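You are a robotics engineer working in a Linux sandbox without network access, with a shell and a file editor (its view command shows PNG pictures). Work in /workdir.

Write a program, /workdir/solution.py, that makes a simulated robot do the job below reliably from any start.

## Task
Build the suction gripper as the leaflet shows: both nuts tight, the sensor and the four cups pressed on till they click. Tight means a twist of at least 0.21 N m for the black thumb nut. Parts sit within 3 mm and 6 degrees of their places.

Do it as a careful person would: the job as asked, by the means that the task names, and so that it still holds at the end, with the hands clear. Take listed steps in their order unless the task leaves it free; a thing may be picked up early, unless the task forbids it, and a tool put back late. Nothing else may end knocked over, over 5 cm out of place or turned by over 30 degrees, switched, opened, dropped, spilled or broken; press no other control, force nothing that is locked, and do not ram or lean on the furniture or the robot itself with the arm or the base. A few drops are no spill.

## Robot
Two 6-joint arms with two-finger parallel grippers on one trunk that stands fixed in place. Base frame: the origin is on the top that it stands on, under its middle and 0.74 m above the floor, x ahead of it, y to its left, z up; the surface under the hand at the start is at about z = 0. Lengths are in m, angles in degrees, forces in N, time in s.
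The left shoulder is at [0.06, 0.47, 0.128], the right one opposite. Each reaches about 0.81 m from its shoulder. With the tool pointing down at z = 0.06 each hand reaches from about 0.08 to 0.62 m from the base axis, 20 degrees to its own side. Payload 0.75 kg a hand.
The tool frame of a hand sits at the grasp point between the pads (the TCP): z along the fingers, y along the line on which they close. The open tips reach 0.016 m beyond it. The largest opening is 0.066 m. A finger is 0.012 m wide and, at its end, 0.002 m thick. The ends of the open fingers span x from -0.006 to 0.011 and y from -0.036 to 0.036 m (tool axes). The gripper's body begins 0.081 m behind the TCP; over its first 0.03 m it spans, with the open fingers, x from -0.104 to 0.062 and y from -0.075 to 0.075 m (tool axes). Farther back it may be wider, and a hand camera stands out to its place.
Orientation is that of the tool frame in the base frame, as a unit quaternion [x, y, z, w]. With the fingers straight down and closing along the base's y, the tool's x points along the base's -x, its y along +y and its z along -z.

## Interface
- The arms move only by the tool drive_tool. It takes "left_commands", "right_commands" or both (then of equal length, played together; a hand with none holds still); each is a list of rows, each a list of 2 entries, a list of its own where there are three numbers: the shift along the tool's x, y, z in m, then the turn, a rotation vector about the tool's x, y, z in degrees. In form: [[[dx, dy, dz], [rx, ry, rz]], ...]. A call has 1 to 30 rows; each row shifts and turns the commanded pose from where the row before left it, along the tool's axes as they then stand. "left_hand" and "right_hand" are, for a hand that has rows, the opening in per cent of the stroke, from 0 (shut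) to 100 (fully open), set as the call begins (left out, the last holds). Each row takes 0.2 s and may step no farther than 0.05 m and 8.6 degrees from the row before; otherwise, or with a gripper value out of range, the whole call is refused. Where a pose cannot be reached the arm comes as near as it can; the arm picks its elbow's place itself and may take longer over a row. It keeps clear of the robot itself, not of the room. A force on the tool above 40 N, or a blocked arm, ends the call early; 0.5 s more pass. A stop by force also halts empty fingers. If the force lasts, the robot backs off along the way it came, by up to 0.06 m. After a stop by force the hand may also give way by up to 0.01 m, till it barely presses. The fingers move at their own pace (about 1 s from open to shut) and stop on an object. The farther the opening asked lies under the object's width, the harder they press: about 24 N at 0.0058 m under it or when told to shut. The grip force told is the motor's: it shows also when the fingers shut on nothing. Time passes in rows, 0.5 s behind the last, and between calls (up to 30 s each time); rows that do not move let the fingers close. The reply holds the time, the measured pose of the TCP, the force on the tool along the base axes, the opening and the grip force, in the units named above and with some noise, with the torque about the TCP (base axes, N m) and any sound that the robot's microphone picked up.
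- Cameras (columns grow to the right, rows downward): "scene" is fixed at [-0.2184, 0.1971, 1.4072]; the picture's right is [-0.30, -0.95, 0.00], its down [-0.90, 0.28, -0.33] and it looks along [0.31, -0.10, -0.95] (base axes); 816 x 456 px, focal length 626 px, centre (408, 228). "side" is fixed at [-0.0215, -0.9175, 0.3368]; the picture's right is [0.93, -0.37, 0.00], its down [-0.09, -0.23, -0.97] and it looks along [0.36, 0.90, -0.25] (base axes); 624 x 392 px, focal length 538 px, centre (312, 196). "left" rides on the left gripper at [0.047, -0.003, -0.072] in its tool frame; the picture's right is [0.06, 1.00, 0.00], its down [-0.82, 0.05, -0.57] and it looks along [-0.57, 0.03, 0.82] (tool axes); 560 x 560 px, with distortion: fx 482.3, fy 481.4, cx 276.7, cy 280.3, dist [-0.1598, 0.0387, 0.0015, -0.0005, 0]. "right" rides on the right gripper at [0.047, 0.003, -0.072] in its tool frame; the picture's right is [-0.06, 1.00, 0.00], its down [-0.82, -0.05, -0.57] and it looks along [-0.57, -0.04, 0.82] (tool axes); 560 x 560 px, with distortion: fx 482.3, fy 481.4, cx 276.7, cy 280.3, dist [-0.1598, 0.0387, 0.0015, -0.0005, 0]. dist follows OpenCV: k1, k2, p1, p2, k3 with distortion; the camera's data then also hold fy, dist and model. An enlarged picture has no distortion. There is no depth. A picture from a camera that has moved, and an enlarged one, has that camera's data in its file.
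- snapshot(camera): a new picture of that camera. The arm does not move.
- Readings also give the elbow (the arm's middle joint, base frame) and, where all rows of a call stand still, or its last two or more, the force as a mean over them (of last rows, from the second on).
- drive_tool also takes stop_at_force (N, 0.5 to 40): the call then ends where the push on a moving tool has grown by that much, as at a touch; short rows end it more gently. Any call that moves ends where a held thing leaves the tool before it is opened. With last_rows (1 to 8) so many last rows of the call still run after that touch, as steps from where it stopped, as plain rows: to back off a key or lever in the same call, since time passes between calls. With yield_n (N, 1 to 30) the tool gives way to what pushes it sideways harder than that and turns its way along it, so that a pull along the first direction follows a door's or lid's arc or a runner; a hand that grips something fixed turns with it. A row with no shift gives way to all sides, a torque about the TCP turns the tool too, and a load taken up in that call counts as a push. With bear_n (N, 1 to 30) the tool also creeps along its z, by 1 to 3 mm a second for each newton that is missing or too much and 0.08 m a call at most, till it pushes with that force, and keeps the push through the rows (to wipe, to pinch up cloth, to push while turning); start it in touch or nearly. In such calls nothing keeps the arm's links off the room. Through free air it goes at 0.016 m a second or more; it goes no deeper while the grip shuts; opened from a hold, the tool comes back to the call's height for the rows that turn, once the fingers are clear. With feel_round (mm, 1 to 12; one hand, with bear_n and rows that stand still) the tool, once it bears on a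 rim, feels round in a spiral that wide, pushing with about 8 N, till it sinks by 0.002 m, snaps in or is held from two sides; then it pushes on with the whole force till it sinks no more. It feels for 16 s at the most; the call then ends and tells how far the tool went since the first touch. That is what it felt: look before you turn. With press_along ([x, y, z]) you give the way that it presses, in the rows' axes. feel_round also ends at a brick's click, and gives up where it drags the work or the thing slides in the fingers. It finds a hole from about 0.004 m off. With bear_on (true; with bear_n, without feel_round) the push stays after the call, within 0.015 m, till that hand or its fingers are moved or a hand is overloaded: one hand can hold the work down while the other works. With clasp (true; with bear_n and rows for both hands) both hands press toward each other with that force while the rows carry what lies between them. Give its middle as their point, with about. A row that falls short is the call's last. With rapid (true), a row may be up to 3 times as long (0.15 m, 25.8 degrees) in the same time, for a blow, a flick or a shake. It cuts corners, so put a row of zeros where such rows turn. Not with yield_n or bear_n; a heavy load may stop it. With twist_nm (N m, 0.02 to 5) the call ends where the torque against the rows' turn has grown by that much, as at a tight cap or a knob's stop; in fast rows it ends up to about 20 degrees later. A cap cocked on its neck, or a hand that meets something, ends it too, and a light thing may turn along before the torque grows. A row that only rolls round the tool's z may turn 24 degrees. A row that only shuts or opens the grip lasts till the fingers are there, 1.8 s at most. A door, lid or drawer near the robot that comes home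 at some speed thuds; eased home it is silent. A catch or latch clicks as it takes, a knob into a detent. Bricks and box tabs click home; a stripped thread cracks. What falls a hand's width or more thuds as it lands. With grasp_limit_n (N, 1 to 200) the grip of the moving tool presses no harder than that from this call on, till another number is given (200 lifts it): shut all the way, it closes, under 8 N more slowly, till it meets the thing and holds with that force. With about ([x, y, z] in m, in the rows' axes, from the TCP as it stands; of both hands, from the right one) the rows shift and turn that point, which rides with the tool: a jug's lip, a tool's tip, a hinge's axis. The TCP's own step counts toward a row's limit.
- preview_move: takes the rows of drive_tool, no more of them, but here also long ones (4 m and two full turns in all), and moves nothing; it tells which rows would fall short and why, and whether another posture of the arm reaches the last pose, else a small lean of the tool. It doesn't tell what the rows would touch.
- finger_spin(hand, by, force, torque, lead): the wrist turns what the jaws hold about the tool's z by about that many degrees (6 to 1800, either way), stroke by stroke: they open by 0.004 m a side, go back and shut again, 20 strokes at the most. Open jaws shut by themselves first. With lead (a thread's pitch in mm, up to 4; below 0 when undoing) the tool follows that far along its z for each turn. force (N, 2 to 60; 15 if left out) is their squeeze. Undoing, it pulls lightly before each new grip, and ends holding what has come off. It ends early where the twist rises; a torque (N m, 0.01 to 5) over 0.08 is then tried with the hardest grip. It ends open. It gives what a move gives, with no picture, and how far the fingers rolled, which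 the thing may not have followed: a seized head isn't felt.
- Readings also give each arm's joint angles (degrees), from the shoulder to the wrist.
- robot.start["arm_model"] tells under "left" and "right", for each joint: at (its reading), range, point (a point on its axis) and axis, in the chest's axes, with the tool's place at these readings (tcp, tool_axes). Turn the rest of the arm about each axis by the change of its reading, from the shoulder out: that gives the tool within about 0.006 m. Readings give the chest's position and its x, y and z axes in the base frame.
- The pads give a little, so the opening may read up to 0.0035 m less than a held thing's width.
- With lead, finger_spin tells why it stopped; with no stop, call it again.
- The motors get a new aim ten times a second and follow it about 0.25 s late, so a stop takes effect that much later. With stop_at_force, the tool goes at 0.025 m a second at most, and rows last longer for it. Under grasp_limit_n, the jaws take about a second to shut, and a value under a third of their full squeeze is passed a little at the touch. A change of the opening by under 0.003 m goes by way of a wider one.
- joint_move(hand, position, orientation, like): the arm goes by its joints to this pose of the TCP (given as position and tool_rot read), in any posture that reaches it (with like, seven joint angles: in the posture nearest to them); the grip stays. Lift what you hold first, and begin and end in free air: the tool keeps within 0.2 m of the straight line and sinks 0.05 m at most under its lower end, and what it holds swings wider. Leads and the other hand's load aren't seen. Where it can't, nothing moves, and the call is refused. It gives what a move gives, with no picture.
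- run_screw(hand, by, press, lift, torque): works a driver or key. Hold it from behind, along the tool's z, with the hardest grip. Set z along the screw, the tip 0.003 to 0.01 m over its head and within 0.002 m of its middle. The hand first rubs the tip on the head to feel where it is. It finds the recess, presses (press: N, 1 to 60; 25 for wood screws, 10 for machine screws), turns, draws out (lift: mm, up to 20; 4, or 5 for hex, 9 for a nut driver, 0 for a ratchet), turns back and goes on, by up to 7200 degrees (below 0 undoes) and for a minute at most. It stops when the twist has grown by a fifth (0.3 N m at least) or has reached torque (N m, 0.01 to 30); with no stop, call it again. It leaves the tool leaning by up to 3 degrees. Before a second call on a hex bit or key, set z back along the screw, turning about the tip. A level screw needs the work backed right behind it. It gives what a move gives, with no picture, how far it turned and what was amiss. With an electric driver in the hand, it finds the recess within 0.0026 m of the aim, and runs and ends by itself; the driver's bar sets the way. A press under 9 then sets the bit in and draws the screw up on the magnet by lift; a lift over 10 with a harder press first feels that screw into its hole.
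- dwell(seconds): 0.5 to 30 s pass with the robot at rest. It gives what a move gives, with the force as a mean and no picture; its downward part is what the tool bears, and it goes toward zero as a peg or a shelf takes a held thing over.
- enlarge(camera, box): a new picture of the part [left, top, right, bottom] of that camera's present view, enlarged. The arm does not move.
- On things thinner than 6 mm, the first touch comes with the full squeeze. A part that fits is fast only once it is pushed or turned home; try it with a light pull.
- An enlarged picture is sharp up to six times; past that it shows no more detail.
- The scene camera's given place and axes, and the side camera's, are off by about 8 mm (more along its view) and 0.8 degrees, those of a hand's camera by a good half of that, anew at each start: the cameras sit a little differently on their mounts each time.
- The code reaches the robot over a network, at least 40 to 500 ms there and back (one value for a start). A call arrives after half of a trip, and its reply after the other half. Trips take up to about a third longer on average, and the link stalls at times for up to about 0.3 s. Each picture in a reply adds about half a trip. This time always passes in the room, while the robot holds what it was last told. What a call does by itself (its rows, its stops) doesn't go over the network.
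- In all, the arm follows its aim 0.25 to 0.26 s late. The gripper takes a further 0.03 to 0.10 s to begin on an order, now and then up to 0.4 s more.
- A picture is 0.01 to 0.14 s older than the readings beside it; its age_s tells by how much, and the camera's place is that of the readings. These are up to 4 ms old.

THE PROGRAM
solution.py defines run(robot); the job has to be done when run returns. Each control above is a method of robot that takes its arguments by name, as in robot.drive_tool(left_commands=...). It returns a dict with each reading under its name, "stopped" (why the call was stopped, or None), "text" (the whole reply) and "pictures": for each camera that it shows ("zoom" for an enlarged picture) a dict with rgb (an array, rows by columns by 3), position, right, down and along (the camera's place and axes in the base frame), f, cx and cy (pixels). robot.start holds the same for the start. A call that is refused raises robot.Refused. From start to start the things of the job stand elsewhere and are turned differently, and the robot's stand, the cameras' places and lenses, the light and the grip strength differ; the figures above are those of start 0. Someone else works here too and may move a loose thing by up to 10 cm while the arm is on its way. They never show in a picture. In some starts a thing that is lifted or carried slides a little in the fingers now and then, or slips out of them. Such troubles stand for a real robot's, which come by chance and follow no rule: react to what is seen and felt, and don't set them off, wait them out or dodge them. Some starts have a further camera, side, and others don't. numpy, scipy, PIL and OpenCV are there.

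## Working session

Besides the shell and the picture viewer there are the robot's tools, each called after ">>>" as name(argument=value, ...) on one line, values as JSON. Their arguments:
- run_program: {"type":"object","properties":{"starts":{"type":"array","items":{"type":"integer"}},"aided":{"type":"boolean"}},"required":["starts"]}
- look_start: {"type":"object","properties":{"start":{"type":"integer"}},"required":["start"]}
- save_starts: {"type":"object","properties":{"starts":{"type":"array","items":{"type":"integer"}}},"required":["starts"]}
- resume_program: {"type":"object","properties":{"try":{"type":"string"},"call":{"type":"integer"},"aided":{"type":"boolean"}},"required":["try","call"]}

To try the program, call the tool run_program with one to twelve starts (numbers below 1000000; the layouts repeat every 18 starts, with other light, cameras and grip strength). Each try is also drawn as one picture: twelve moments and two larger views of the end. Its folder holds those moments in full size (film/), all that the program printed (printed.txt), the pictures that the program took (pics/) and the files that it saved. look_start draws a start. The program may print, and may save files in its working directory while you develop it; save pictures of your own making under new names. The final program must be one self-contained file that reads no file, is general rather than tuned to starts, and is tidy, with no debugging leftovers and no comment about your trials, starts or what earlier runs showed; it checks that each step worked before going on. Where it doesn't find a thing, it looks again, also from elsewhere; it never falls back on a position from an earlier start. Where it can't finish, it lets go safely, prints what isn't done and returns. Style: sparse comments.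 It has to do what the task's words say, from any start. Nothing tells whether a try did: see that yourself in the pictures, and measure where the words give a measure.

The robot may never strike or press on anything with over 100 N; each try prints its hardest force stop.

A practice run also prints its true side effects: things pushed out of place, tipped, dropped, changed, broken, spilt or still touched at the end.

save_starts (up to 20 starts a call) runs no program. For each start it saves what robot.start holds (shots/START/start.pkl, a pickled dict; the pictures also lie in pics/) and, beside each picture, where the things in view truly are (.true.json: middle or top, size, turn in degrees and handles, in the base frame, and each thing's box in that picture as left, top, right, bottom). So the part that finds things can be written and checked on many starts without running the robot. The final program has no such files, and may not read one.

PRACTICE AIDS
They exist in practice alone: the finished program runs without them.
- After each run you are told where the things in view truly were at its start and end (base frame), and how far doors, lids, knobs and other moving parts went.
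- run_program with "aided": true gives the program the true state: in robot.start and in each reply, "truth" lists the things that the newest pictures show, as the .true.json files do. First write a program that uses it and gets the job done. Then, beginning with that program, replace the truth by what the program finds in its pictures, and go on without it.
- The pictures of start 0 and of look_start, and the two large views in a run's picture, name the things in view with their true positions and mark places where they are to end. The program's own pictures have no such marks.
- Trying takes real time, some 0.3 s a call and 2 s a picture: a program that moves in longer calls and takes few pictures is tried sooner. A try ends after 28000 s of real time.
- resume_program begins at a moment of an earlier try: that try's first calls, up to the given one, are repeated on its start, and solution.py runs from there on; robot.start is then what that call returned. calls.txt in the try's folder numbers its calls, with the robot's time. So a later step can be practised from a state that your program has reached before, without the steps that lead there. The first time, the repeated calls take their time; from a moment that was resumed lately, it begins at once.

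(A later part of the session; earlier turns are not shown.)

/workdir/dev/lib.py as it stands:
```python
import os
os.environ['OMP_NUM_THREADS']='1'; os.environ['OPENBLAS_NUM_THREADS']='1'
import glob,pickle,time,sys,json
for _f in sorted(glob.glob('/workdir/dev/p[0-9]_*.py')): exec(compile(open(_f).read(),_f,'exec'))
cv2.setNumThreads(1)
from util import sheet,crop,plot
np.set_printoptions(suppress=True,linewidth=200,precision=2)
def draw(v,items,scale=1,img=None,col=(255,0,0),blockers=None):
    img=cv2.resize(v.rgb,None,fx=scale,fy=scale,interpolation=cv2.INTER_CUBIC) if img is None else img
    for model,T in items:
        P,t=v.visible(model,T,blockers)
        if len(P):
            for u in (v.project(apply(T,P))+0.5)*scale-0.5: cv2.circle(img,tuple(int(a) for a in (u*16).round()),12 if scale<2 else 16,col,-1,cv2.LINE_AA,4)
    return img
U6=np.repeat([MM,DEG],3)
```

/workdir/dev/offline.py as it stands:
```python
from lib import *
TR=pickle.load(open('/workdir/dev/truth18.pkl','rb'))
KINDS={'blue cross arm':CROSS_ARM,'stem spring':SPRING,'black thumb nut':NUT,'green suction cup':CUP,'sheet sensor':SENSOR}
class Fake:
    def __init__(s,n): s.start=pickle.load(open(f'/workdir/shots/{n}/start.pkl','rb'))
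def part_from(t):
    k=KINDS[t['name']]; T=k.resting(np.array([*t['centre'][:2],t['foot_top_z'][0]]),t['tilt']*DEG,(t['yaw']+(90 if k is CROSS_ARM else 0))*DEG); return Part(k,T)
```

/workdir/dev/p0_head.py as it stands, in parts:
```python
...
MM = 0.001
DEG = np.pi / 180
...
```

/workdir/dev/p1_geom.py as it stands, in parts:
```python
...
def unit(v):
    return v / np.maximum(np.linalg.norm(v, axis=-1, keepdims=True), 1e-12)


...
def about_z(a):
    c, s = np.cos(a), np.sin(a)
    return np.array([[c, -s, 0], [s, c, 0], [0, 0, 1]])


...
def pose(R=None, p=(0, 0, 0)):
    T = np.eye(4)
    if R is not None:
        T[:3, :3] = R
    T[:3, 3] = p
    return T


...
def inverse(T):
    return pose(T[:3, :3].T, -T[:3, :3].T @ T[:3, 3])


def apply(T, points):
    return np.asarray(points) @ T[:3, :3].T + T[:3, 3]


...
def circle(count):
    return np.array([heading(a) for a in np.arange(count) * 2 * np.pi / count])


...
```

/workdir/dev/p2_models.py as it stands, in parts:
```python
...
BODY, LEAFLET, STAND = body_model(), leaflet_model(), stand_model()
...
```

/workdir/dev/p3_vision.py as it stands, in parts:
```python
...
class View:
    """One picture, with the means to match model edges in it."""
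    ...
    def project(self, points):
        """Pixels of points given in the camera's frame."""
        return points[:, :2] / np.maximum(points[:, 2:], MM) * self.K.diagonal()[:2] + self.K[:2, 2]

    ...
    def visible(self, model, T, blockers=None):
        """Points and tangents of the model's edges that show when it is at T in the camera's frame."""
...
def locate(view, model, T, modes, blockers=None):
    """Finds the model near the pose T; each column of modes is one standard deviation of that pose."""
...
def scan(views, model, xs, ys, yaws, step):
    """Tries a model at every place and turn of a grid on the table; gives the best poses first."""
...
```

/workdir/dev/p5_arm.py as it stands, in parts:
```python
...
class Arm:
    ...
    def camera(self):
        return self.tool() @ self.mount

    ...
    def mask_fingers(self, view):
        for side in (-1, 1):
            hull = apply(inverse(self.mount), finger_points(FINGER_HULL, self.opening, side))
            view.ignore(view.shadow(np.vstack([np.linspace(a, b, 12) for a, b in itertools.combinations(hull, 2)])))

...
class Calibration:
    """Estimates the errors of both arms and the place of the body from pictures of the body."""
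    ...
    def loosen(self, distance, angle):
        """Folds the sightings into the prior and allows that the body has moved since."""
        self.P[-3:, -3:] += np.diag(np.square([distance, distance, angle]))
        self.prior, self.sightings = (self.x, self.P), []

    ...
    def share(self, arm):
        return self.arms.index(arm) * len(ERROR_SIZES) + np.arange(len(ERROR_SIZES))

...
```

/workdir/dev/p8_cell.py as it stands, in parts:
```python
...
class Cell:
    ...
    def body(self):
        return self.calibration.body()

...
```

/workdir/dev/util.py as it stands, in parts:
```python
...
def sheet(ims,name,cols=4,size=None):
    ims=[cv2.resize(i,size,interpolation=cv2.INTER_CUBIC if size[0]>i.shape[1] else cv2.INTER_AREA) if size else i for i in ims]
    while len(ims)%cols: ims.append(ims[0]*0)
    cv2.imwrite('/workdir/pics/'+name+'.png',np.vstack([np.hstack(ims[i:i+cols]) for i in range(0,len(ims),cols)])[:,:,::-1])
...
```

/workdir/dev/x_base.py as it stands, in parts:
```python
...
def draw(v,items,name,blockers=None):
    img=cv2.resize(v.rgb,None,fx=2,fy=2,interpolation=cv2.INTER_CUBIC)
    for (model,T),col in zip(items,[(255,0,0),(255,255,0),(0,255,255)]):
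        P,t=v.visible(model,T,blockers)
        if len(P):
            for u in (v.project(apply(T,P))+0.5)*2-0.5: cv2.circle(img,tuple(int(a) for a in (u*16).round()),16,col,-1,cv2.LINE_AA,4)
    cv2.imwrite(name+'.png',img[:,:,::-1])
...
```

>>> run_program(starts=[19,20,21,22,23,25,27,28,31,34,35,29], aided=true)

```text
start 19: the program ran to its end; ended at 187 s after 85 calls; force stops 0; side effects: none; picture: runs/017_start19/film.png
truly, at the start (base frame, m): gripper body middle [0.309, -0.051, 0.044], turned 139.0 degrees; blue cross arm middle [0.117, 0.187, 0.028], turned 180.0 degrees; blue cross arm middle [0.255, 0.178, 0.028], turned 82.0 degrees; stem spring middle [0.443, 0.126, 0.014], turned -177.0 degrees; stem spring middle [0.351, 0.379, 0.014], turned 103.0 degrees; stem spring middle [0.229, 0.393, 0.007], turned 179.0 degrees; stem spring middle [0.453, 0.229, 0.014], turned 94.0 degrees; black thumb nut middle [0.479, 0.336, 0.011], turned 53.0 degrees; black thumb nut middle [0.23, 0.423, 0.011], turned -64.0 degrees; green suction cup middle [0.237, -0.38, 0.019], turned 159.0 degrees; green suction cup middle [0.385, -0.408, 0.019], turned -100.0 degrees; green suction cup middle [0.166, -0.29, 0.019], turned -102.0 degrees; green suction cup middle [0.208, -0.22, 0.019], turned 84.0 degrees; sheet sensor middle [0.216, -0.325, 0.034], turned -144.0 degrees; cup board middle [0.33, -0.27, 0.013], turned -90.0 degrees; leaflet middle [0.564, -0.025, 0.133], turned -90.0 degrees
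truly, at the end (base frame, m): gripper body middle [0.309, -0.051, 0.044], turned 139.0 degrees; blue cross arm middle [0.117, 0.187, 0.028], turned 180.0 degrees; blue cross arm middle [0.255, 0.178, 0.028], turned 82.0 degrees; stem spring middle [0.443, 0.126, 0.014], turned -177.0 degrees; stem spring middle [0.351, 0.379, 0.014], turned 103.0 degrees; stem spring middle [0.229, 0.393, 0.007], turned 179.0 degrees; stem spring middle [0.453, 0.229, 0.014], turned 94.0 degrees; black thumb nut middle [0.479, 0.336, 0.011], turned 53.0 degrees; black thumb nut middle [0.23, 0.423, 0.011], turned -64.0 degrees; green suction cup middle [0.237, -0.38, 0.019], turned 159.0 degrees; green suction cup middle [0.385, -0.408, 0.019], turned -100.0 degrees; green suction cup middle [0.166, -0.29, 0.019], turned -102.0 degrees; green suction cup middle [0.208, -0.22, 0.019], turned 84.0 degrees; sheet sensor middle [0.216, -0.325, 0.034], turned -144.0 degrees; spring board middle [0.31, 0.308, 0.012], turned -91.0 degrees; cup board middle [0.33, -0.27, 0.013], turned -90.0 degrees
views 16 body [ 3.54 -0.  ] leaflet [33.54 -1.  ] sightings 6

start 20: the program ran to its end; ended at 194 s after 76 calls; force stops 0; side effects: none; picture: runs/017_start20/film.png
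truly, at the start (base frame, m): gripper body middle [0.303, -0.018, 0.044], turned -92.0 degrees; blue cross arm middle [0.287, 0.137, 0.028], turned -99.0 degrees; blue cross arm middle [0.251, 0.198, 0.028], turned -91.0 degrees; stem spring middle [0.156, 0.146, 0.014], turned 29.0 degrees; stem spring middle [0.165, 0.317, 0.014], turned 144.0 degrees; stem spring middle [0.172, 0.35, 0.014], turned 73.0 degrees; stem spring middle [0.36, 0.398, 0.007], turned -13.0 degrees; black thumb nut middle [0.432, 0.289, 0.014], turned -87.0 degrees; black thumb nut middle [0.285, 0.354, 0.024], turned 165.0 degrees; green suction cup middle [0.271, -0.39, 0.019], turned -33.0 degrees; green suction cup middle [0.393, -0.281, 0.019], turned -123.0 degrees; green suction cup middle [0.352, -0.188, 0.019], turned 10.0 degrees; green suction cup middle [0.141, -0.144, 0.019], turned 150.0 degrees; sheet sensor middle [0.14, -0.299, 0.034], turned -13.0 degrees; cup board middle [0.278, -0.264, 0.013], turned -94.0 degrees; leaflet middle [0.507, -0.008, 0.133], turned -90.0 degrees
truly, at the end (base frame, m): gripper body middle [0.303, -0.018, 0.044], turned -92.0 degrees; blue cross arm middle [0.287, 0.137, 0.028], turned -99.0 degrees; blue cross arm middle [0.251, 0.198, 0.028], turned -91.0 degrees; stem spring middle [0.156, 0.146, 0.014], turned 29.0 degrees; stem spring middle [0.165, 0.317, 0.014], turned 144.0 degrees; stem spring middle [0.172, 0.35, 0.014], turned 73.0 degrees; stem spring middle [0.36, 0.398, 0.007], turned -13.0 degrees; black thumb nut middle [0.432, 0.289, 0.014], turned -87.0 degrees; black thumb nut middle [0.285, 0.354, 0.024], turned 165.0 degrees; green suction cup middle [0.271, -0.39, 0.019], turned -33.0 degrees; green suction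 cup middle [0.393, -0.281, 0.019], turned -123.0 degrees; green suction cup middle [0.352, -0.188, 0.019], turned 10.0 degrees; green suction cup middle [0.141, -0.144, 0.019], turned 150.0 degrees; sheet sensor middle [0.14, -0.299, 0.034], turned -13.0 degrees; spring board middle [0.329, 0.324, 0.012], turned -103.0 degrees; cup board middle [0.278, -0.264, 0.013], turned -94.0 degrees
views 14 body [-7.52 -1.81] leaflet [-6.52 -6.81] sightings 6

start 21: the program ran to its end; ended at 224 s after 85 calls; force stops 0; side effects: none; picture: runs/017_start21/film.png
truly, at the start (base frame, m): gripper body middle [0.247, 0.03, 0.044], turned 148.0 degrees; blue cross arm middle [0.413, 0.015, 0.028], turned -3.0 degrees; blue cross arm middle [0.32, 0.205, 0.028], turned -91.0 degrees; stem spring middle [0.43, 0.427, 0.014], turned -80.0 degrees; stem spring middle [0.177, 0.193, 0.014], turned 53.0 degrees; stem spring middle [0.279, 0.428, 0.014], turned -158.0 degrees; stem spring middle [0.294, 0.319, 0.026], turned 58.0 degrees; black thumb nut middle [0.439, 0.229, 0.011], turned -150.0 degrees; black thumb nut middle [0.185, 0.267, 0.011], turned 125.0 degrees; green suction cup middle [0.474, -0.317, 0.019], turned -72.0 degrees; green suction cup middle [0.391, -0.17, 0.019], turned -14.0 degrees; green suction cup middle [0.335, -0.395, 0.019], turned -131.0 degrees; green suction cup middle [0.227, -0.344, 0.031], turned -103.0 degrees; sheet sensor middle [0.185, -0.241, 0.034], turned -40.0 degrees; leaflet middle [0.554, -0.037, 0.133], turned -90.0 degrees; cup board middle [0.319, -0.297, 0.013], turned -93.0 degrees
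truly, at the end (base frame, m): gripper body middle [0.247, 0.03, 0.044], turned 148.0 degrees; blue cross arm middle [0.413, 0.015, 0.028], turned -3.0 degrees; blue cross arm middle [0.32, 0.205, 0.028], turned -91.0 degrees; stem spring middle [0.43, 0.427, 0.014], turned -80.0 degrees; stem spring middle [0.177, 0.193, 0.014], turned 53.0 degrees; stem spring middle [0.279, 0.428, 0.014], turned -158.0 degrees; stem spring middle [0.294, 0.319, 0.026], turned 58.0 degrees; black thumb nut middle [0.439, 0.229, 0.011], turned -150.0 degrees; black thumb nut middle [0.185, 0.267, 0.011], turned 125.0 degrees; green suction cup middle [0.474, -0.317, 0.019], turned -72.0 degrees; green suction cup middle [0.391, -0.17, 0.019], turned -14.0 degrees; green suction cup middle [0.335, -0.395, 0.019], turned -131.0 degrees; green suction cup middle [0.227, -0.344, 0.031], turned -103.0 degrees; sheet sensor middle [0.185, -0.241, 0.034], turned -40.0 degrees; spring board middle [0.366, 0.318, 0.012], turned -82.0 degrees; cup board middle [0.319, -0.297, 0.013], turned -93.0 degrees
views 16 body [-0.07  3.49] leaflet [27.93  5.49] sightings 6

start 22: the program ran to its end; ended at 187 s after 80 calls; force stops 0; side effects: none; picture: runs/017_start22/film.png
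truly, at the start (base frame, m): gripper body middle [0.268, -0.017, 0.044], turned 90.0 degrees; blue cross arm middle [0.044, 0.114, 0.028], turned 78.0 degrees; blue cross arm middle [0.196, 0.222, 0.028], turned -122.0 degrees; stem spring middle [0.257, 0.42, 0.026], turned -56.0 degrees; stem spring middle [0.314, 0.447, 0.014], turned 95.0 degrees; stem spring middle [0.216, 0.34, 0.026], turned -113.0 degrees; stem spring middle [0.318, 0.155, 0.014], turned 179.0 degrees; black thumb nut middle [0.414, 0.379, 0.011], turned 150.0 degrees; black thumb nut middle [0.37, 0.472, 0.011], turned -115.0 degrees; green suction cup middle [0.137, -0.029, 0.019], turned 113.0 degrees; green suction cup middle [0.292, -0.181, 0.031], turned 18.0 degrees; green suction cup middle [0.158, -0.102, 0.019], turned 87.0 degrees; green suction cup middle [0.374, -0.164, 0.031], turned 39.0 degrees; sheet sensor middle [0.314, -0.313, 0.034], turned -87.0 degrees; spring board middle [0.278, 0.365, 0.012], turned -92.0 degrees; leaflet middle [0.518, -0.002, 0.133], turned -91.0 degrees
truly, at the end (base frame, m): gripper body middle [0.268, -0.017, 0.044], turned 90.0 degrees; blue cross arm middle [0.044, 0.114, 0.028], turned 78.0 degrees; blue cross arm middle [0.196, 0.222, 0.028], turned -122.0 degrees; stem spring middle [0.257, 0.42, 0.026], turned -56.0 degrees; stem spring middle [0.314, 0.447, 0.014], turned 95.0 degrees; stem spring middle [0.216, 0.34, 0.026], turned -113.0 degrees; stem spring middle [0.318, 0.155, 0.014], turned 179.0 degrees; black thumb nut middle [0.414, 0.379, 0.011], turned 150.0 degrees; black thumb nut middle [0.37, 0.472, 0.011], turned -115.0 degrees; green suction cup middle [0.137, -0.029, 0.019], turned 113.0 degrees; green suction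 cup middle [0.292, -0.181, 0.031], turned 18.0 degrees; green suction cup middle [0.158, -0.102, 0.019], turned 87.0 degrees; green suction cup middle [0.374, -0.164, 0.031], turned 39.0 degrees; sheet sensor middle [0.314, -0.313, 0.034], turned -87.0 degrees; spring board middle [0.278, 0.365, 0.012], turned -92.0 degrees; cup board middle [0.28, -0.22, 0.013], turned -90.0 degrees
views 15 body [-8.16 -0.46] leaflet [-8.16 -0.46] sightings 6

start 23: the program ran to its end; ended at 186 s after 77 calls; force stops 0; side effects: none; picture: runs/017_start23/film.png
truly, at the start (base frame, m): gripper body middle [0.275, 0.075, 0.044], turned -90.0 degrees; blue cross arm middle [0.059, 0.196, 0.028], turned 85.0 degrees; blue cross arm middle [0.389, 0.103, 0.028], turned 170.0 degrees; stem spring middle [0.382, 0.281, 0.014], turned -135.0 degrees; stem spring middle [0.295, 0.48, 0.014], turned 30.0 degrees; stem spring middle [0.309, 0.321, 0.014], turned -83.0 degrees; stem spring middle [0.472, 0.335, 0.014], turned -11.0 degrees; black thumb nut middle [0.351, 0.36, 0.023], turned -176.0 degrees; black thumb nut middle [0.177, 0.36, 0.011], turned 58.0 degrees; green suction cup middle [0.302, -0.239, 0.019], turned 154.0 degrees; green suction cup middle [0.161, -0.02, 0.019], turned 129.0 degrees; green suction cup middle [0.158, -0.184, 0.031], turned 126.0 degrees; green suction cup middle [0.227, -0.295, 0.019], turned -164.0 degrees; sheet sensor middle [0.238, -0.179, 0.046], turned -113.0 degrees; cup board middle [0.242, -0.163, 0.013], turned -81.0 degrees; leaflet middle [0.545, 0.071, 0.133], turned -92.0 degrees
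truly, at the end (base frame, m): gripper body middle [0.275, 0.075, 0.044], turned -90.0 degrees; blue cross arm middle [0.059, 0.196, 0.028], turned 85.0 degrees; blue cross arm middle [0.389, 0.103, 0.028], turned 170.0 degrees; stem spring middle [0.382, 0.281, 0.014], turned -135.0 degrees; stem spring middle [0.295, 0.48, 0.014], turned 30.0 degrees; stem spring middle [0.309, 0.321, 0.014], turned -83.0 degrees; stem spring middle [0.472, 0.335, 0.014], turned -11.0 degrees; black thumb nut middle [0.351, 0.36, 0.023], turned -176.0 degrees; black thumb nut middle [0.177, 0.36, 0.011], turned 58.0 degrees; green suction cup middle [0.302, -0.239, 0.019], turned 154.0 degrees; green suction cup middle [0.161, -0.02, 0.019], turned 129.0 degrees; green suction cup middle [0.158, -0.184, 0.031], turned 126.0 degrees; green suction cup middle [0.227, -0.295, 0.019], turned -164.0 degrees; sheet sensor middle [0.238, -0.179, 0.046], turned -113.0 degrees; spring board middle [0.309, 0.407, 0.012], turned -89.0 degrees; cup board middle [0.242, -0.163, 0.013], turned -81.0 degrees
views 14 body [-8.6  -3.81] leaflet [-3.6  -4.81] sightings 6

start 25: the program ran to its end; ended at 165 s after 78 calls; force stops 0; side effects: none; picture: runs/017_start25/film.png
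truly, at the start (base frame, m): gripper body middle [0.307, 0.001, 0.044], turned 80.0 degrees; blue cross arm middle [0.376, 0.187, 0.028], turned -103.0 degrees; blue cross arm middle [0.394, 0.256, 0.028], turned -91.0 degrees; stem spring middle [0.531, 0.277, 0.014], turned -2.0 degrees; stem spring middle [0.252, 0.234, 0.014], turned -68.0 degrees; stem spring middle [0.459, 0.433, 0.014], turned 72.0 degrees; stem spring middle [0.45, 0.124, 0.014], turned -165.0 degrees; black thumb nut middle [0.252, 0.443, 0.011], turned -168.0 degrees; black thumb nut middle [0.516, 0.359, 0.011], turned 177.0 degrees; green suction cup middle [0.179, -0.157, 0.019], turned 7.0 degrees; green suction cup middle [0.235, -0.352, 0.019], turned -75.0 degrees; green suction cup middle [0.198, -0.219, 0.031], turned -59.0 degrees; green suction cup middle [0.168, -0.302, 0.019], turned -152.0 degrees; sheet sensor middle [0.255, -0.15, 0.046], turned -73.0 degrees; cup board middle [0.294, -0.211, 0.013], turned -89.0 degrees; spring board middle [0.375, 0.36, 0.012], turned -90.0 degrees
truly, at the end (base frame, m): gripper body middle [0.307, 0.001, 0.044], turned 80.0 degrees; blue cross arm middle [0.376, 0.187, 0.028], turned -103.0 degrees; blue cross arm middle [0.394, 0.256, 0.028], turned -91.0 degrees; stem spring middle [0.531, 0.277, 0.014], turned -2.0 degrees; stem spring middle [0.252, 0.234, 0.014], turned -68.0 degrees; stem spring middle [0.459, 0.433, 0.014], turned 72.0 degrees; stem spring middle [0.45, 0.124, 0.014], turned -165.0 degrees; black thumb nut middle [0.252, 0.443, 0.011], turned -168.0 degrees; black thumb nut middle [0.516, 0.359, 0.011], turned 177.0 degrees; green suction cup middle [0.179, -0.157, 0.019], turned 7.0 degrees; green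 suction cup middle [0.235, -0.352, 0.019], turned -75.0 degrees; green suction cup middle [0.198, -0.219, 0.031], turned -59.0 degrees; green suction cup middle [0.168, -0.302, 0.019], turned -152.0 degrees; sheet sensor middle [0.255, -0.15, 0.046], turned -73.0 degrees; spring board middle [0.375, 0.36, 0.012], turned -90.0 degrees; cup board middle [0.294, -0.211, 0.013], turned -89.0 degrees
views 15 body [ 3.69 -3.89] leaflet [28.69 -1.89] sightings 6

start 27: the program ran to its end; ended at 170 s after 76 calls; force stops 0; side effects: none; picture: runs/017_start27/film.png
truly, at the start (base frame, m): gripper body middle [0.194, 0.01, 0.044], turned 149.0 degrees; blue cross arm middle [0.16, 0.153, 0.028], turned 90.0 degrees; blue cross arm middle [0.457, 0.377, 0.028], turned 165.0 degrees; stem spring middle [0.202, 0.393, 0.026], turned 136.0 degrees; stem spring middle [0.251, 0.209, 0.014], turned 153.0 degrees; stem spring middle [0.174, 0.209, 0.014], turned 104.0 degrees; stem spring middle [0.079, 0.34, 0.014], turned 96.0 degrees; black thumb nut middle [0.291, 0.438, 0.011], turned 171.0 degrees; black thumb nut middle [0.242, 0.261, 0.011], turned -157.0 degrees; green suction cup middle [0.101, -0.169, 0.019], turned -56.0 degrees; green suction cup middle [0.241, -0.244, 0.031], turned -8.0 degrees; green suction cup middle [0.328, -0.14, 0.019], turned -70.0 degrees; green suction cup middle [0.276, -0.33, 0.019], turned 116.0 degrees; sheet sensor middle [0.327, -0.195, 0.046], turned 96.0 degrees; leaflet middle [0.464, 0.025, 0.133], turned -90.0 degrees; spring board middle [0.225, 0.36, 0.012], turned -90.0 degrees
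truly, at the end (base frame, m): gripper body middle [0.194, 0.01, 0.044], turned 149.0 degrees; blue cross arm middle [0.16, 0.153, 0.028], turned 90.0 degrees; blue cross arm middle [0.457, 0.377, 0.028], turned 165.0 degrees; stem spring middle [0.202, 0.393, 0.026], turned 136.0 degrees; stem spring middle [0.251, 0.209, 0.014], turned 153.0 degrees; stem spring middle [0.174, 0.209, 0.014], turned 104.0 degrees; stem spring middle [0.079, 0.34, 0.014], turned 96.0 degrees; black thumb nut middle [0.291, 0.438, 0.011], turned 171.0 degrees; black thumb nut middle [0.242, 0.261, 0.011], turned -157.0 degrees; green suction cup middle [0.101, -0.169, 0.019], turned -56.0 degrees; green suction cup middle [0.241, -0.244, 0.031], turned -8.0 degrees; green suction cup middle [0.328, -0.14, 0.019], turned -70.0 degrees; green suction cup middle [0.276, -0.33, 0.019], turned 116.0 degrees; sheet sensor middle [0.327, -0.195, 0.046], turned 96.0 degrees; spring board middle [0.225, 0.36, 0.012], turned -90.0 degrees; cup board middle [0.23, -0.22, 0.013], turned -90.0 degrees
views 14 body [ 1.56 -1.13] leaflet [26.56 -1.13] sightings 6

start 28: the program ran to its end; ended at 211 s after 79 calls; force stops 0; side effects: none; picture: runs/017_start28/film.png
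truly, at the start (base frame, m): gripper body middle [0.377, 0.02, 0.044], turned -102.0 degrees; blue cross arm middle [0.376, 0.192, 0.028], turned -98.0 degrees; blue cross arm middle [0.24, 0.5, 0.028], turned -75.0 degrees; stem spring middle [0.448, 0.479, 0.014], turned -75.0 degrees; stem spring middle [0.213, 0.324, 0.014], turned -100.0 degrees; stem spring middle [0.522, 0.261, 0.014], turned 28.0 degrees; stem spring middle [0.336, 0.286, 0.014], turned 123.0 degrees; black thumb nut middle [0.517, 0.413, 0.011], turned -124.0 degrees; black thumb nut middle [0.286, 0.259, 0.011], turned -58.0 degrees; green suction cup middle [0.23, -0.165, 0.019], turned 138.0 degrees; green suction cup middle [0.376, -0.215, 0.031], turned -135.0 degrees; green suction cup middle [0.369, -0.088, 0.019], turned 122.0 degrees; green suction cup middle [0.522, -0.259, 0.019], turned -89.0 degrees; sheet sensor middle [0.399, -0.338, 0.034], turned 4.0 degrees; spring board middle [0.375, 0.36, 0.012], turned -90.0 degrees; leaflet middle [0.593, 0.018, 0.133], turned -90.0 degrees
truly, at the end (base frame, m): gripper body middle [0.377, 0.02, 0.044], turned -102.0 degrees; blue cross arm middle [0.376, 0.192, 0.028], turned -98.0 degrees; blue cross arm middle [0.24, 0.5, 0.028], turned -75.0 degrees; stem spring middle [0.448, 0.479, 0.014], turned -75.0 degrees; stem spring middle [0.213, 0.324, 0.014], turned -100.0 degrees; stem spring middle [0.522, 0.261, 0.014], turned 28.0 degrees; stem spring middle [0.336, 0.286, 0.014], turned 123.0 degrees; black thumb nut middle [0.517, 0.413, 0.011], turned -124.0 degrees; black thumb nut middle [0.286, 0.259, 0.011], turned -58.0 degrees; green suction cup middle [0.23, -0.165, 0.019], turned 138.0 degrees; green suction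 cup middle [0.376, -0.215, 0.031], turned -135.0 degrees; green suction cup middle [0.369, -0.088, 0.019], turned 122.0 degrees; green suction cup middle [0.522, -0.259, 0.019], turned -89.0 degrees; sheet sensor middle [0.399, -0.338, 0.034], turned 4.0 degrees; spring board middle [0.375, 0.36, 0.012], turned -90.0 degrees; cup board middle [0.38, -0.22, 0.013], turned -90.0 degrees
views 14 body [-0.51 -0.56] leaflet [23.49  1.44] sightings 6

start 31: the program ran to its end; ended at 197 s after 76 calls; force stops 0; side effects: none; picture: runs/017_start31/film.png
truly, at the start (base frame, m): gripper body middle [0.326, -0.01, 0.044], turned 83.0 degrees; blue cross arm middle [0.296, 0.14, 0.028], turned -96.0 degrees; blue cross arm middle [0.372, 0.232, 0.028], turned -83.0 degrees; stem spring middle [0.265, 0.422, 0.014], turned 44.0 degrees; stem spring middle [0.309, 0.284, 0.007], turned 173.0 degrees; stem spring middle [0.483, 0.254, 0.014], turned -169.0 degrees; stem spring middle [0.356, 0.482, 0.014], turned -16.0 degrees; black thumb nut middle [0.508, 0.44, 0.011], turned 45.0 degrees; black thumb nut middle [0.438, 0.474, 0.011], turned 34.0 degrees; green suction cup middle [0.335, -0.307, 0.019], turned 171.0 degrees; green suction cup middle [0.401, -0.336, 0.019], turned 142.0 degrees; green suction cup middle [0.449, -0.043, 0.019], turned -159.0 degrees; green suction cup middle [0.466, 0.046, 0.019], turned 141.0 degrees; sheet sensor middle [0.255, -0.287, 0.034], turned -26.0 degrees; cup board middle [0.38, -0.22, 0.013], turned -90.0 degrees; spring board middle [0.375, 0.36, 0.012], turned -90.0 degrees
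truly, at the end (base frame, m): gripper body middle [0.326, -0.01, 0.044], turned 83.0 degrees; blue cross arm middle [0.296, 0.14, 0.028], turned -96.0 degrees; blue cross arm middle [0.372, 0.232, 0.028], turned -83.0 degrees; stem spring middle [0.265, 0.422, 0.014], turned 44.0 degrees; stem spring middle [0.309, 0.284, 0.007], turned 173.0 degrees; stem spring middle [0.483, 0.254, 0.014], turned -169.0 degrees; stem spring middle [0.356, 0.482, 0.014], turned -16.0 degrees; black thumb nut middle [0.508, 0.44, 0.011], turned 45.0 degrees; black thumb nut middle [0.438, 0.474, 0.011], turned 34.0 degrees; green suction cup middle [0.335, -0.307, 0.019], turned 171.0 degrees; green suction cup middle [0.401, -0.336, 0.019], turned 142.0 degrees; green suction cup middle [0.449, -0.043, 0.019], turned -159.0 degrees; green suction cup middle [0.466, 0.046, 0.019], turned 141.0 degrees; sheet sensor middle [0.255, -0.287, 0.034], turned -26.0 degrees; spring board middle [0.375, 0.36, 0.012], turned -90.0 degrees; cup board middle [0.38, -0.22, 0.013], turned -90.0 degrees
views 13 body [2.5  0.82] leaflet [2.5  4.82] sightings 6

start 34: the program ran to its end; ended at 155 s after 74 calls; force stops 0; side effects: none; picture: runs/017_start34/film.png
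truly, at the start (base frame, m): gripper body middle [0.238, -0.038, 0.044], turned -82.0 degrees; blue cross arm middle [0.272, 0.145, 0.028], turned 81.0 degrees; blue cross arm middle [0.32, 0.205, 0.028], turned -91.0 degrees; stem spring middle [0.429, 0.287, 0.014], turned -76.0 degrees; stem spring middle [0.222, 0.296, 0.014], turned -132.0 degrees; stem spring middle [0.264, 0.237, 0.007], turned 177.0 degrees; stem spring middle [0.374, 0.086, 0.014], turned -40.0 degrees; black thumb nut middle [0.344, 0.412, 0.011], turned 117.0 degrees; black thumb nut middle [0.488, 0.311, 0.011], turned -13.0 degrees; green suction cup middle [0.392, 0.014, 0.019], turned -132.0 degrees; green suction cup middle [0.193, -0.331, 0.019], turned -108.0 degrees; green suction cup middle [0.276, -0.403, 0.019], turned -153.0 degrees; green suction cup middle [0.412, -0.314, 0.031], turned 76.0 degrees; sheet sensor middle [0.436, -0.097, 0.034], turned -91.0 degrees; cup board middle [0.34, -0.247, 0.013], turned -95.0 degrees; spring board middle [0.325, 0.31, 0.012], turned -90.0 degrees
truly, at the end (base frame, m): gripper body middle [0.238, -0.038, 0.044], turned -82.0 degrees; blue cross arm middle [0.272, 0.145, 0.028], turned 81.0 degrees; blue cross arm middle [0.32, 0.205, 0.028], turned -91.0 degrees; stem spring middle [0.429, 0.287, 0.014], turned -76.0 degrees; stem spring middle [0.222, 0.296, 0.014], turned -132.0 degrees; stem spring middle [0.264, 0.237, 0.007], turned 177.0 degrees; stem spring middle [0.374, 0.086, 0.014], turned -40.0 degrees; black thumb nut middle [0.344, 0.412, 0.011], turned 117.0 degrees; black thumb nut middle [0.488, 0.311, 0.011], turned -13.0 degrees; green suction cup middle [0.392, 0.014, 0.019], turned -132.0 degrees;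 green suction cup middle [0.193, -0.331, 0.019], turned -108.0 degrees; green suction cup middle [0.276, -0.403, 0.019], turned -153.0 degrees; green suction cup middle [0.412, -0.314, 0.031], turned 76.0 degrees; sheet sensor middle [0.436, -0.097, 0.034], turned -91.0 degrees; spring board middle [0.325, 0.31, 0.012], turned -90.0 degrees; cup board middle [0.34, -0.247, 0.013], turned -95.0 degrees
views 13 body [-4.24  1.51] leaflet [24.76 -1.49] sightings 6

start 35: the program ran to its end; ended at 172 s after 76 calls; force stops 0; side effects: none; picture: runs/017_start35/film.png
truly, at the start (base frame, m): gripper body middle [0.33, -0.021, 0.044], turned -27.0 degrees; blue cross arm middle [0.207, 0.134, 0.028], turned -91.0 degrees; blue cross arm middle [0.52, 0.319, 0.028], turned -37.0 degrees; stem spring middle [0.215, 0.385, 0.014], turned 140.0 degrees; stem spring middle [0.403, 0.267, 0.026], turned 29.0 degrees; stem spring middle [0.295, 0.189, 0.007], turned -9.0 degrees; stem spring middle [0.278, 0.381, 0.014], turned 131.0 degrees; black thumb nut middle [0.185, 0.187, 0.011], turned -15.0 degrees; black thumb nut middle [0.27, 0.253, 0.023], turned -6.0 degrees; green suction cup middle [0.268, -0.241, 0.031], turned 70.0 degrees; green suction cup middle [0.185, -0.279, 0.031], turned 71.0 degrees; green suction cup middle [0.339, -0.321, 0.019], turned 24.0 degrees; green suction cup middle [0.304, -0.389, 0.019], turned 4.0 degrees; sheet sensor middle [0.17, -0.115, 0.034], turned -53.0 degrees; cup board middle [0.279, -0.229, 0.013], turned -95.0 degrees; leaflet middle [0.564, -0.025, 0.133], turned -90.0 degrees
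truly, at the end (base frame, m): gripper body middle [0.33, -0.021, 0.044], turned -27.0 degrees; blue cross arm middle [0.207, 0.134, 0.028], turned -91.0 degrees; blue cross arm middle [0.52, 0.319, 0.028], turned -37.0 degrees; stem spring middle [0.215, 0.385, 0.014], turned 140.0 degrees; stem spring middle [0.403, 0.267, 0.026], turned 29.0 degrees; stem spring middle [0.295, 0.189, 0.007], turned -9.0 degrees; stem spring middle [0.278, 0.381, 0.014], turned 131.0 degrees; black thumb nut middle [0.185, 0.187, 0.011], turned -15.0 degrees; black thumb nut middle [0.27, 0.253, 0.023], turned -6.0 degrees; green suction cup middle [0.268, -0.241, 0.031], turned 70.0 degrees; green suction cup middle [0.185, -0.279, 0.031], turned 71.0 degrees; green suction cup middle [0.339, -0.321, 0.019], turned 24.0 degrees; green suction cup middle [0.304, -0.389, 0.019], turned 4.0 degrees; sheet sensor middle [0.17, -0.115, 0.034], turned -53.0 degrees; spring board middle [0.323, 0.256, 0.012], turned -99.0 degrees; cup board middle [0.279, -0.229, 0.013], turned -95.0 degrees
views 14 body [-4.46  4.27] leaflet [1.54 3.27] sightings 6

start 29: the program ran to its end; ended at 219 s after 81 calls; force stops 0; side effects: none; picture: runs/017_start29/film.png
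truly, at the start (base frame, m): gripper body middle [0.215, -0.054, 0.044], turned -131.0 degrees; blue cross arm middle [0.399, 0.115, 0.028], turned -97.0 degrees; blue cross arm middle [0.361, 0.21, 0.028], turned -99.0 degrees; stem spring middle [0.29, 0.39, 0.014], turned -173.0 degrees; stem spring middle [0.503, 0.324, 0.014], turned 60.0 degrees; stem spring middle [0.473, 0.042, 0.014], turned -65.0 degrees; stem spring middle [0.329, 0.413, 0.014], turned -95.0 degrees; black thumb nut middle [0.515, 0.392, 0.011], turned 48.0 degrees; black thumb nut middle [0.222, 0.111, 0.011], turned -89.0 degrees; green suction cup middle [0.464, -0.055, 0.019], turned -44.0 degrees; green suction cup middle [0.476, -0.361, 0.019], turned 31.0 degrees; green suction cup middle [0.37, -0.377, 0.019], turned -34.0 degrees; green suction cup middle [0.392, 0.03, 0.019], turned 19.0 degrees; sheet sensor middle [0.311, -0.322, 0.046], turned -142.0 degrees; spring board middle [0.375, 0.31, 0.012], turned -90.0 degrees; leaflet middle [0.609, -0.009, 0.133], turned -90.0 degrees
truly, at the end (base frame, m): gripper body middle [0.215, -0.054, 0.044], turned -131.0 degrees; blue cross arm middle [0.399, 0.115, 0.028], turned -97.0 degrees; blue cross arm middle [0.361, 0.21, 0.028], turned -99.0 degrees; stem spring middle [0.29, 0.39, 0.014], turned -173.0 degrees; stem spring middle [0.503, 0.324, 0.014], turned 60.0 degrees; stem spring middle [0.473, 0.042, 0.014], turned -65.0 degrees; stem spring middle [0.329, 0.413, 0.014], turned -95.0 degrees; black thumb nut middle [0.515, 0.392, 0.011], turned 48.0 degrees; black thumb nut middle [0.222, 0.111, 0.011], turned -89.0 degrees; green suction cup middle [0.464, -0.055, 0.019], turned -44.0 degrees; green suction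 cup middle [0.476, -0.361, 0.019], turned 31.0 degrees; green suction cup middle [0.37, -0.377, 0.019], turned -34.0 degrees; green suction cup middle [0.392, 0.03, 0.019], turned 19.0 degrees; sheet sensor middle [0.311, -0.322, 0.046], turned -142.0 degrees; spring board middle [0.375, 0.31, 0.012], turned -90.0 degrees; cup board middle [0.391, -0.263, 0.013], turned -89.0 degrees
views 16 body [-3.45  0.23] leaflet [27.55 -4.77] sightings 6
```

```bash
cd /workdir/dev; cat > data.py <<'E'
from offline import *
RUNS=sorted(glob.glob('/workdir/runs/017_start*'))
def load(run):
    d=pickle.load(open(run+'/data.pkl','rb')); c=Cell(Fake(0)); c.calibration=C=Calibration(c.arms,np.zeros(3)); C.x,C.P=d['x'],d['P']; C.loosen(0,0); c.leaflet=d['leaflet']
    for a,m in zip(c.arms,d['mounts']): a.mount=m; a.errors=C.x[C.share(a)]
    c.log=d['log']; c.truth=list({(t['name'],round(t['centre'][0],2),round(t['centre'][1],2)):t for e in d['log'] for t in e['truth']}.values()); c.n=int(run.split('start')[1])
    return c
def view_of(c,e):
    a=c.arms[e['arm']=='right']; a.q,a.opening=e['q'],e['opening']; v=View(e['pic']); v.camera=a.camera(); a.mask_fingers(v); return a,v
def true(c,name): return [t for t in c.truth if t['name']==name]
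E
python3 - <<'E'
from data import *
ims=[]
for run in (RUNS[0],RUNS[7],RUNS[9]):
    c=load(run); l=true(c,'leaflet')[0]; b=true(c,'gripper body')[0]; T=pose(about_z((l['yaw']+90)*DEG),(*(l['centre'][:2]+c.body()[:2,3]-b['centre'][:2]),0))
    vs=[view_of(c,e)[1] for e in c.log]; vs.sort(key=lambda v:-len(v.visible(LEAFLET,inverse(v.camera)@T)[0]))
    for v in vs[:2]: ims.append(cv2.resize(draw(v,[(LEAFLET,inverse(v.camera)@T)]),(400,400)))
    if run==RUNS[0]:
        d=pickle.load(open('/workdir/shots/16/start.pkl','rb')); print([k for k in d['pictures']])
sheet(ims,'a',3)
ims=[]
for s in (8,11,16,3):
    d=pickle.load(open(f'/workdir/shots/{s}/start.pkl','rb'))
    if 'side' in d['pictures']: ims.append(d['pictures']['side']['rgb'])
v=View(pickle.load(open(f'/workdir/shots/16/start.pkl','rb'))['pictures']['scene']); T=scan([v],LEAFLET,(0.5,0.65),(-0.1,0.1),[0],0.003)[0][1]; m=locate(v,LEAFLET,inverse(v.camera)@T,np.diag(np.array([10,10,20,3,3,3])*U6))
ss,ys=np.meshgrid(np.arange(330,-30,-0.8),np.arange(240,-240,-0.8),indexing='ij'); d=unit(np.array([123.5,0,265.]))
u=v.project(apply(m.T,(np.array([-96.5,0,0])+ss.ravel()[:,None]*d+ys.ravel()[:,None]*Y)*MM)).reshape(*ss.shape,2).astype(np.float32)
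im=cv2.remap(v.rgb,u[...,0],u[...,1],cv2.INTER_CUBIC)
for s_ in range(0,301,50):
    for y in range(-200,201,50): cv2.circle(im,(int((240-y)/0.8),int((330-s_)/0.8)),2,(255,0,0),-1)
sheet([im]+[cv2.resize(i,(600,450)) for i in ims[:1]],'b',2)
E
```

```text
['scene', 'right', 'left', 'side']
```

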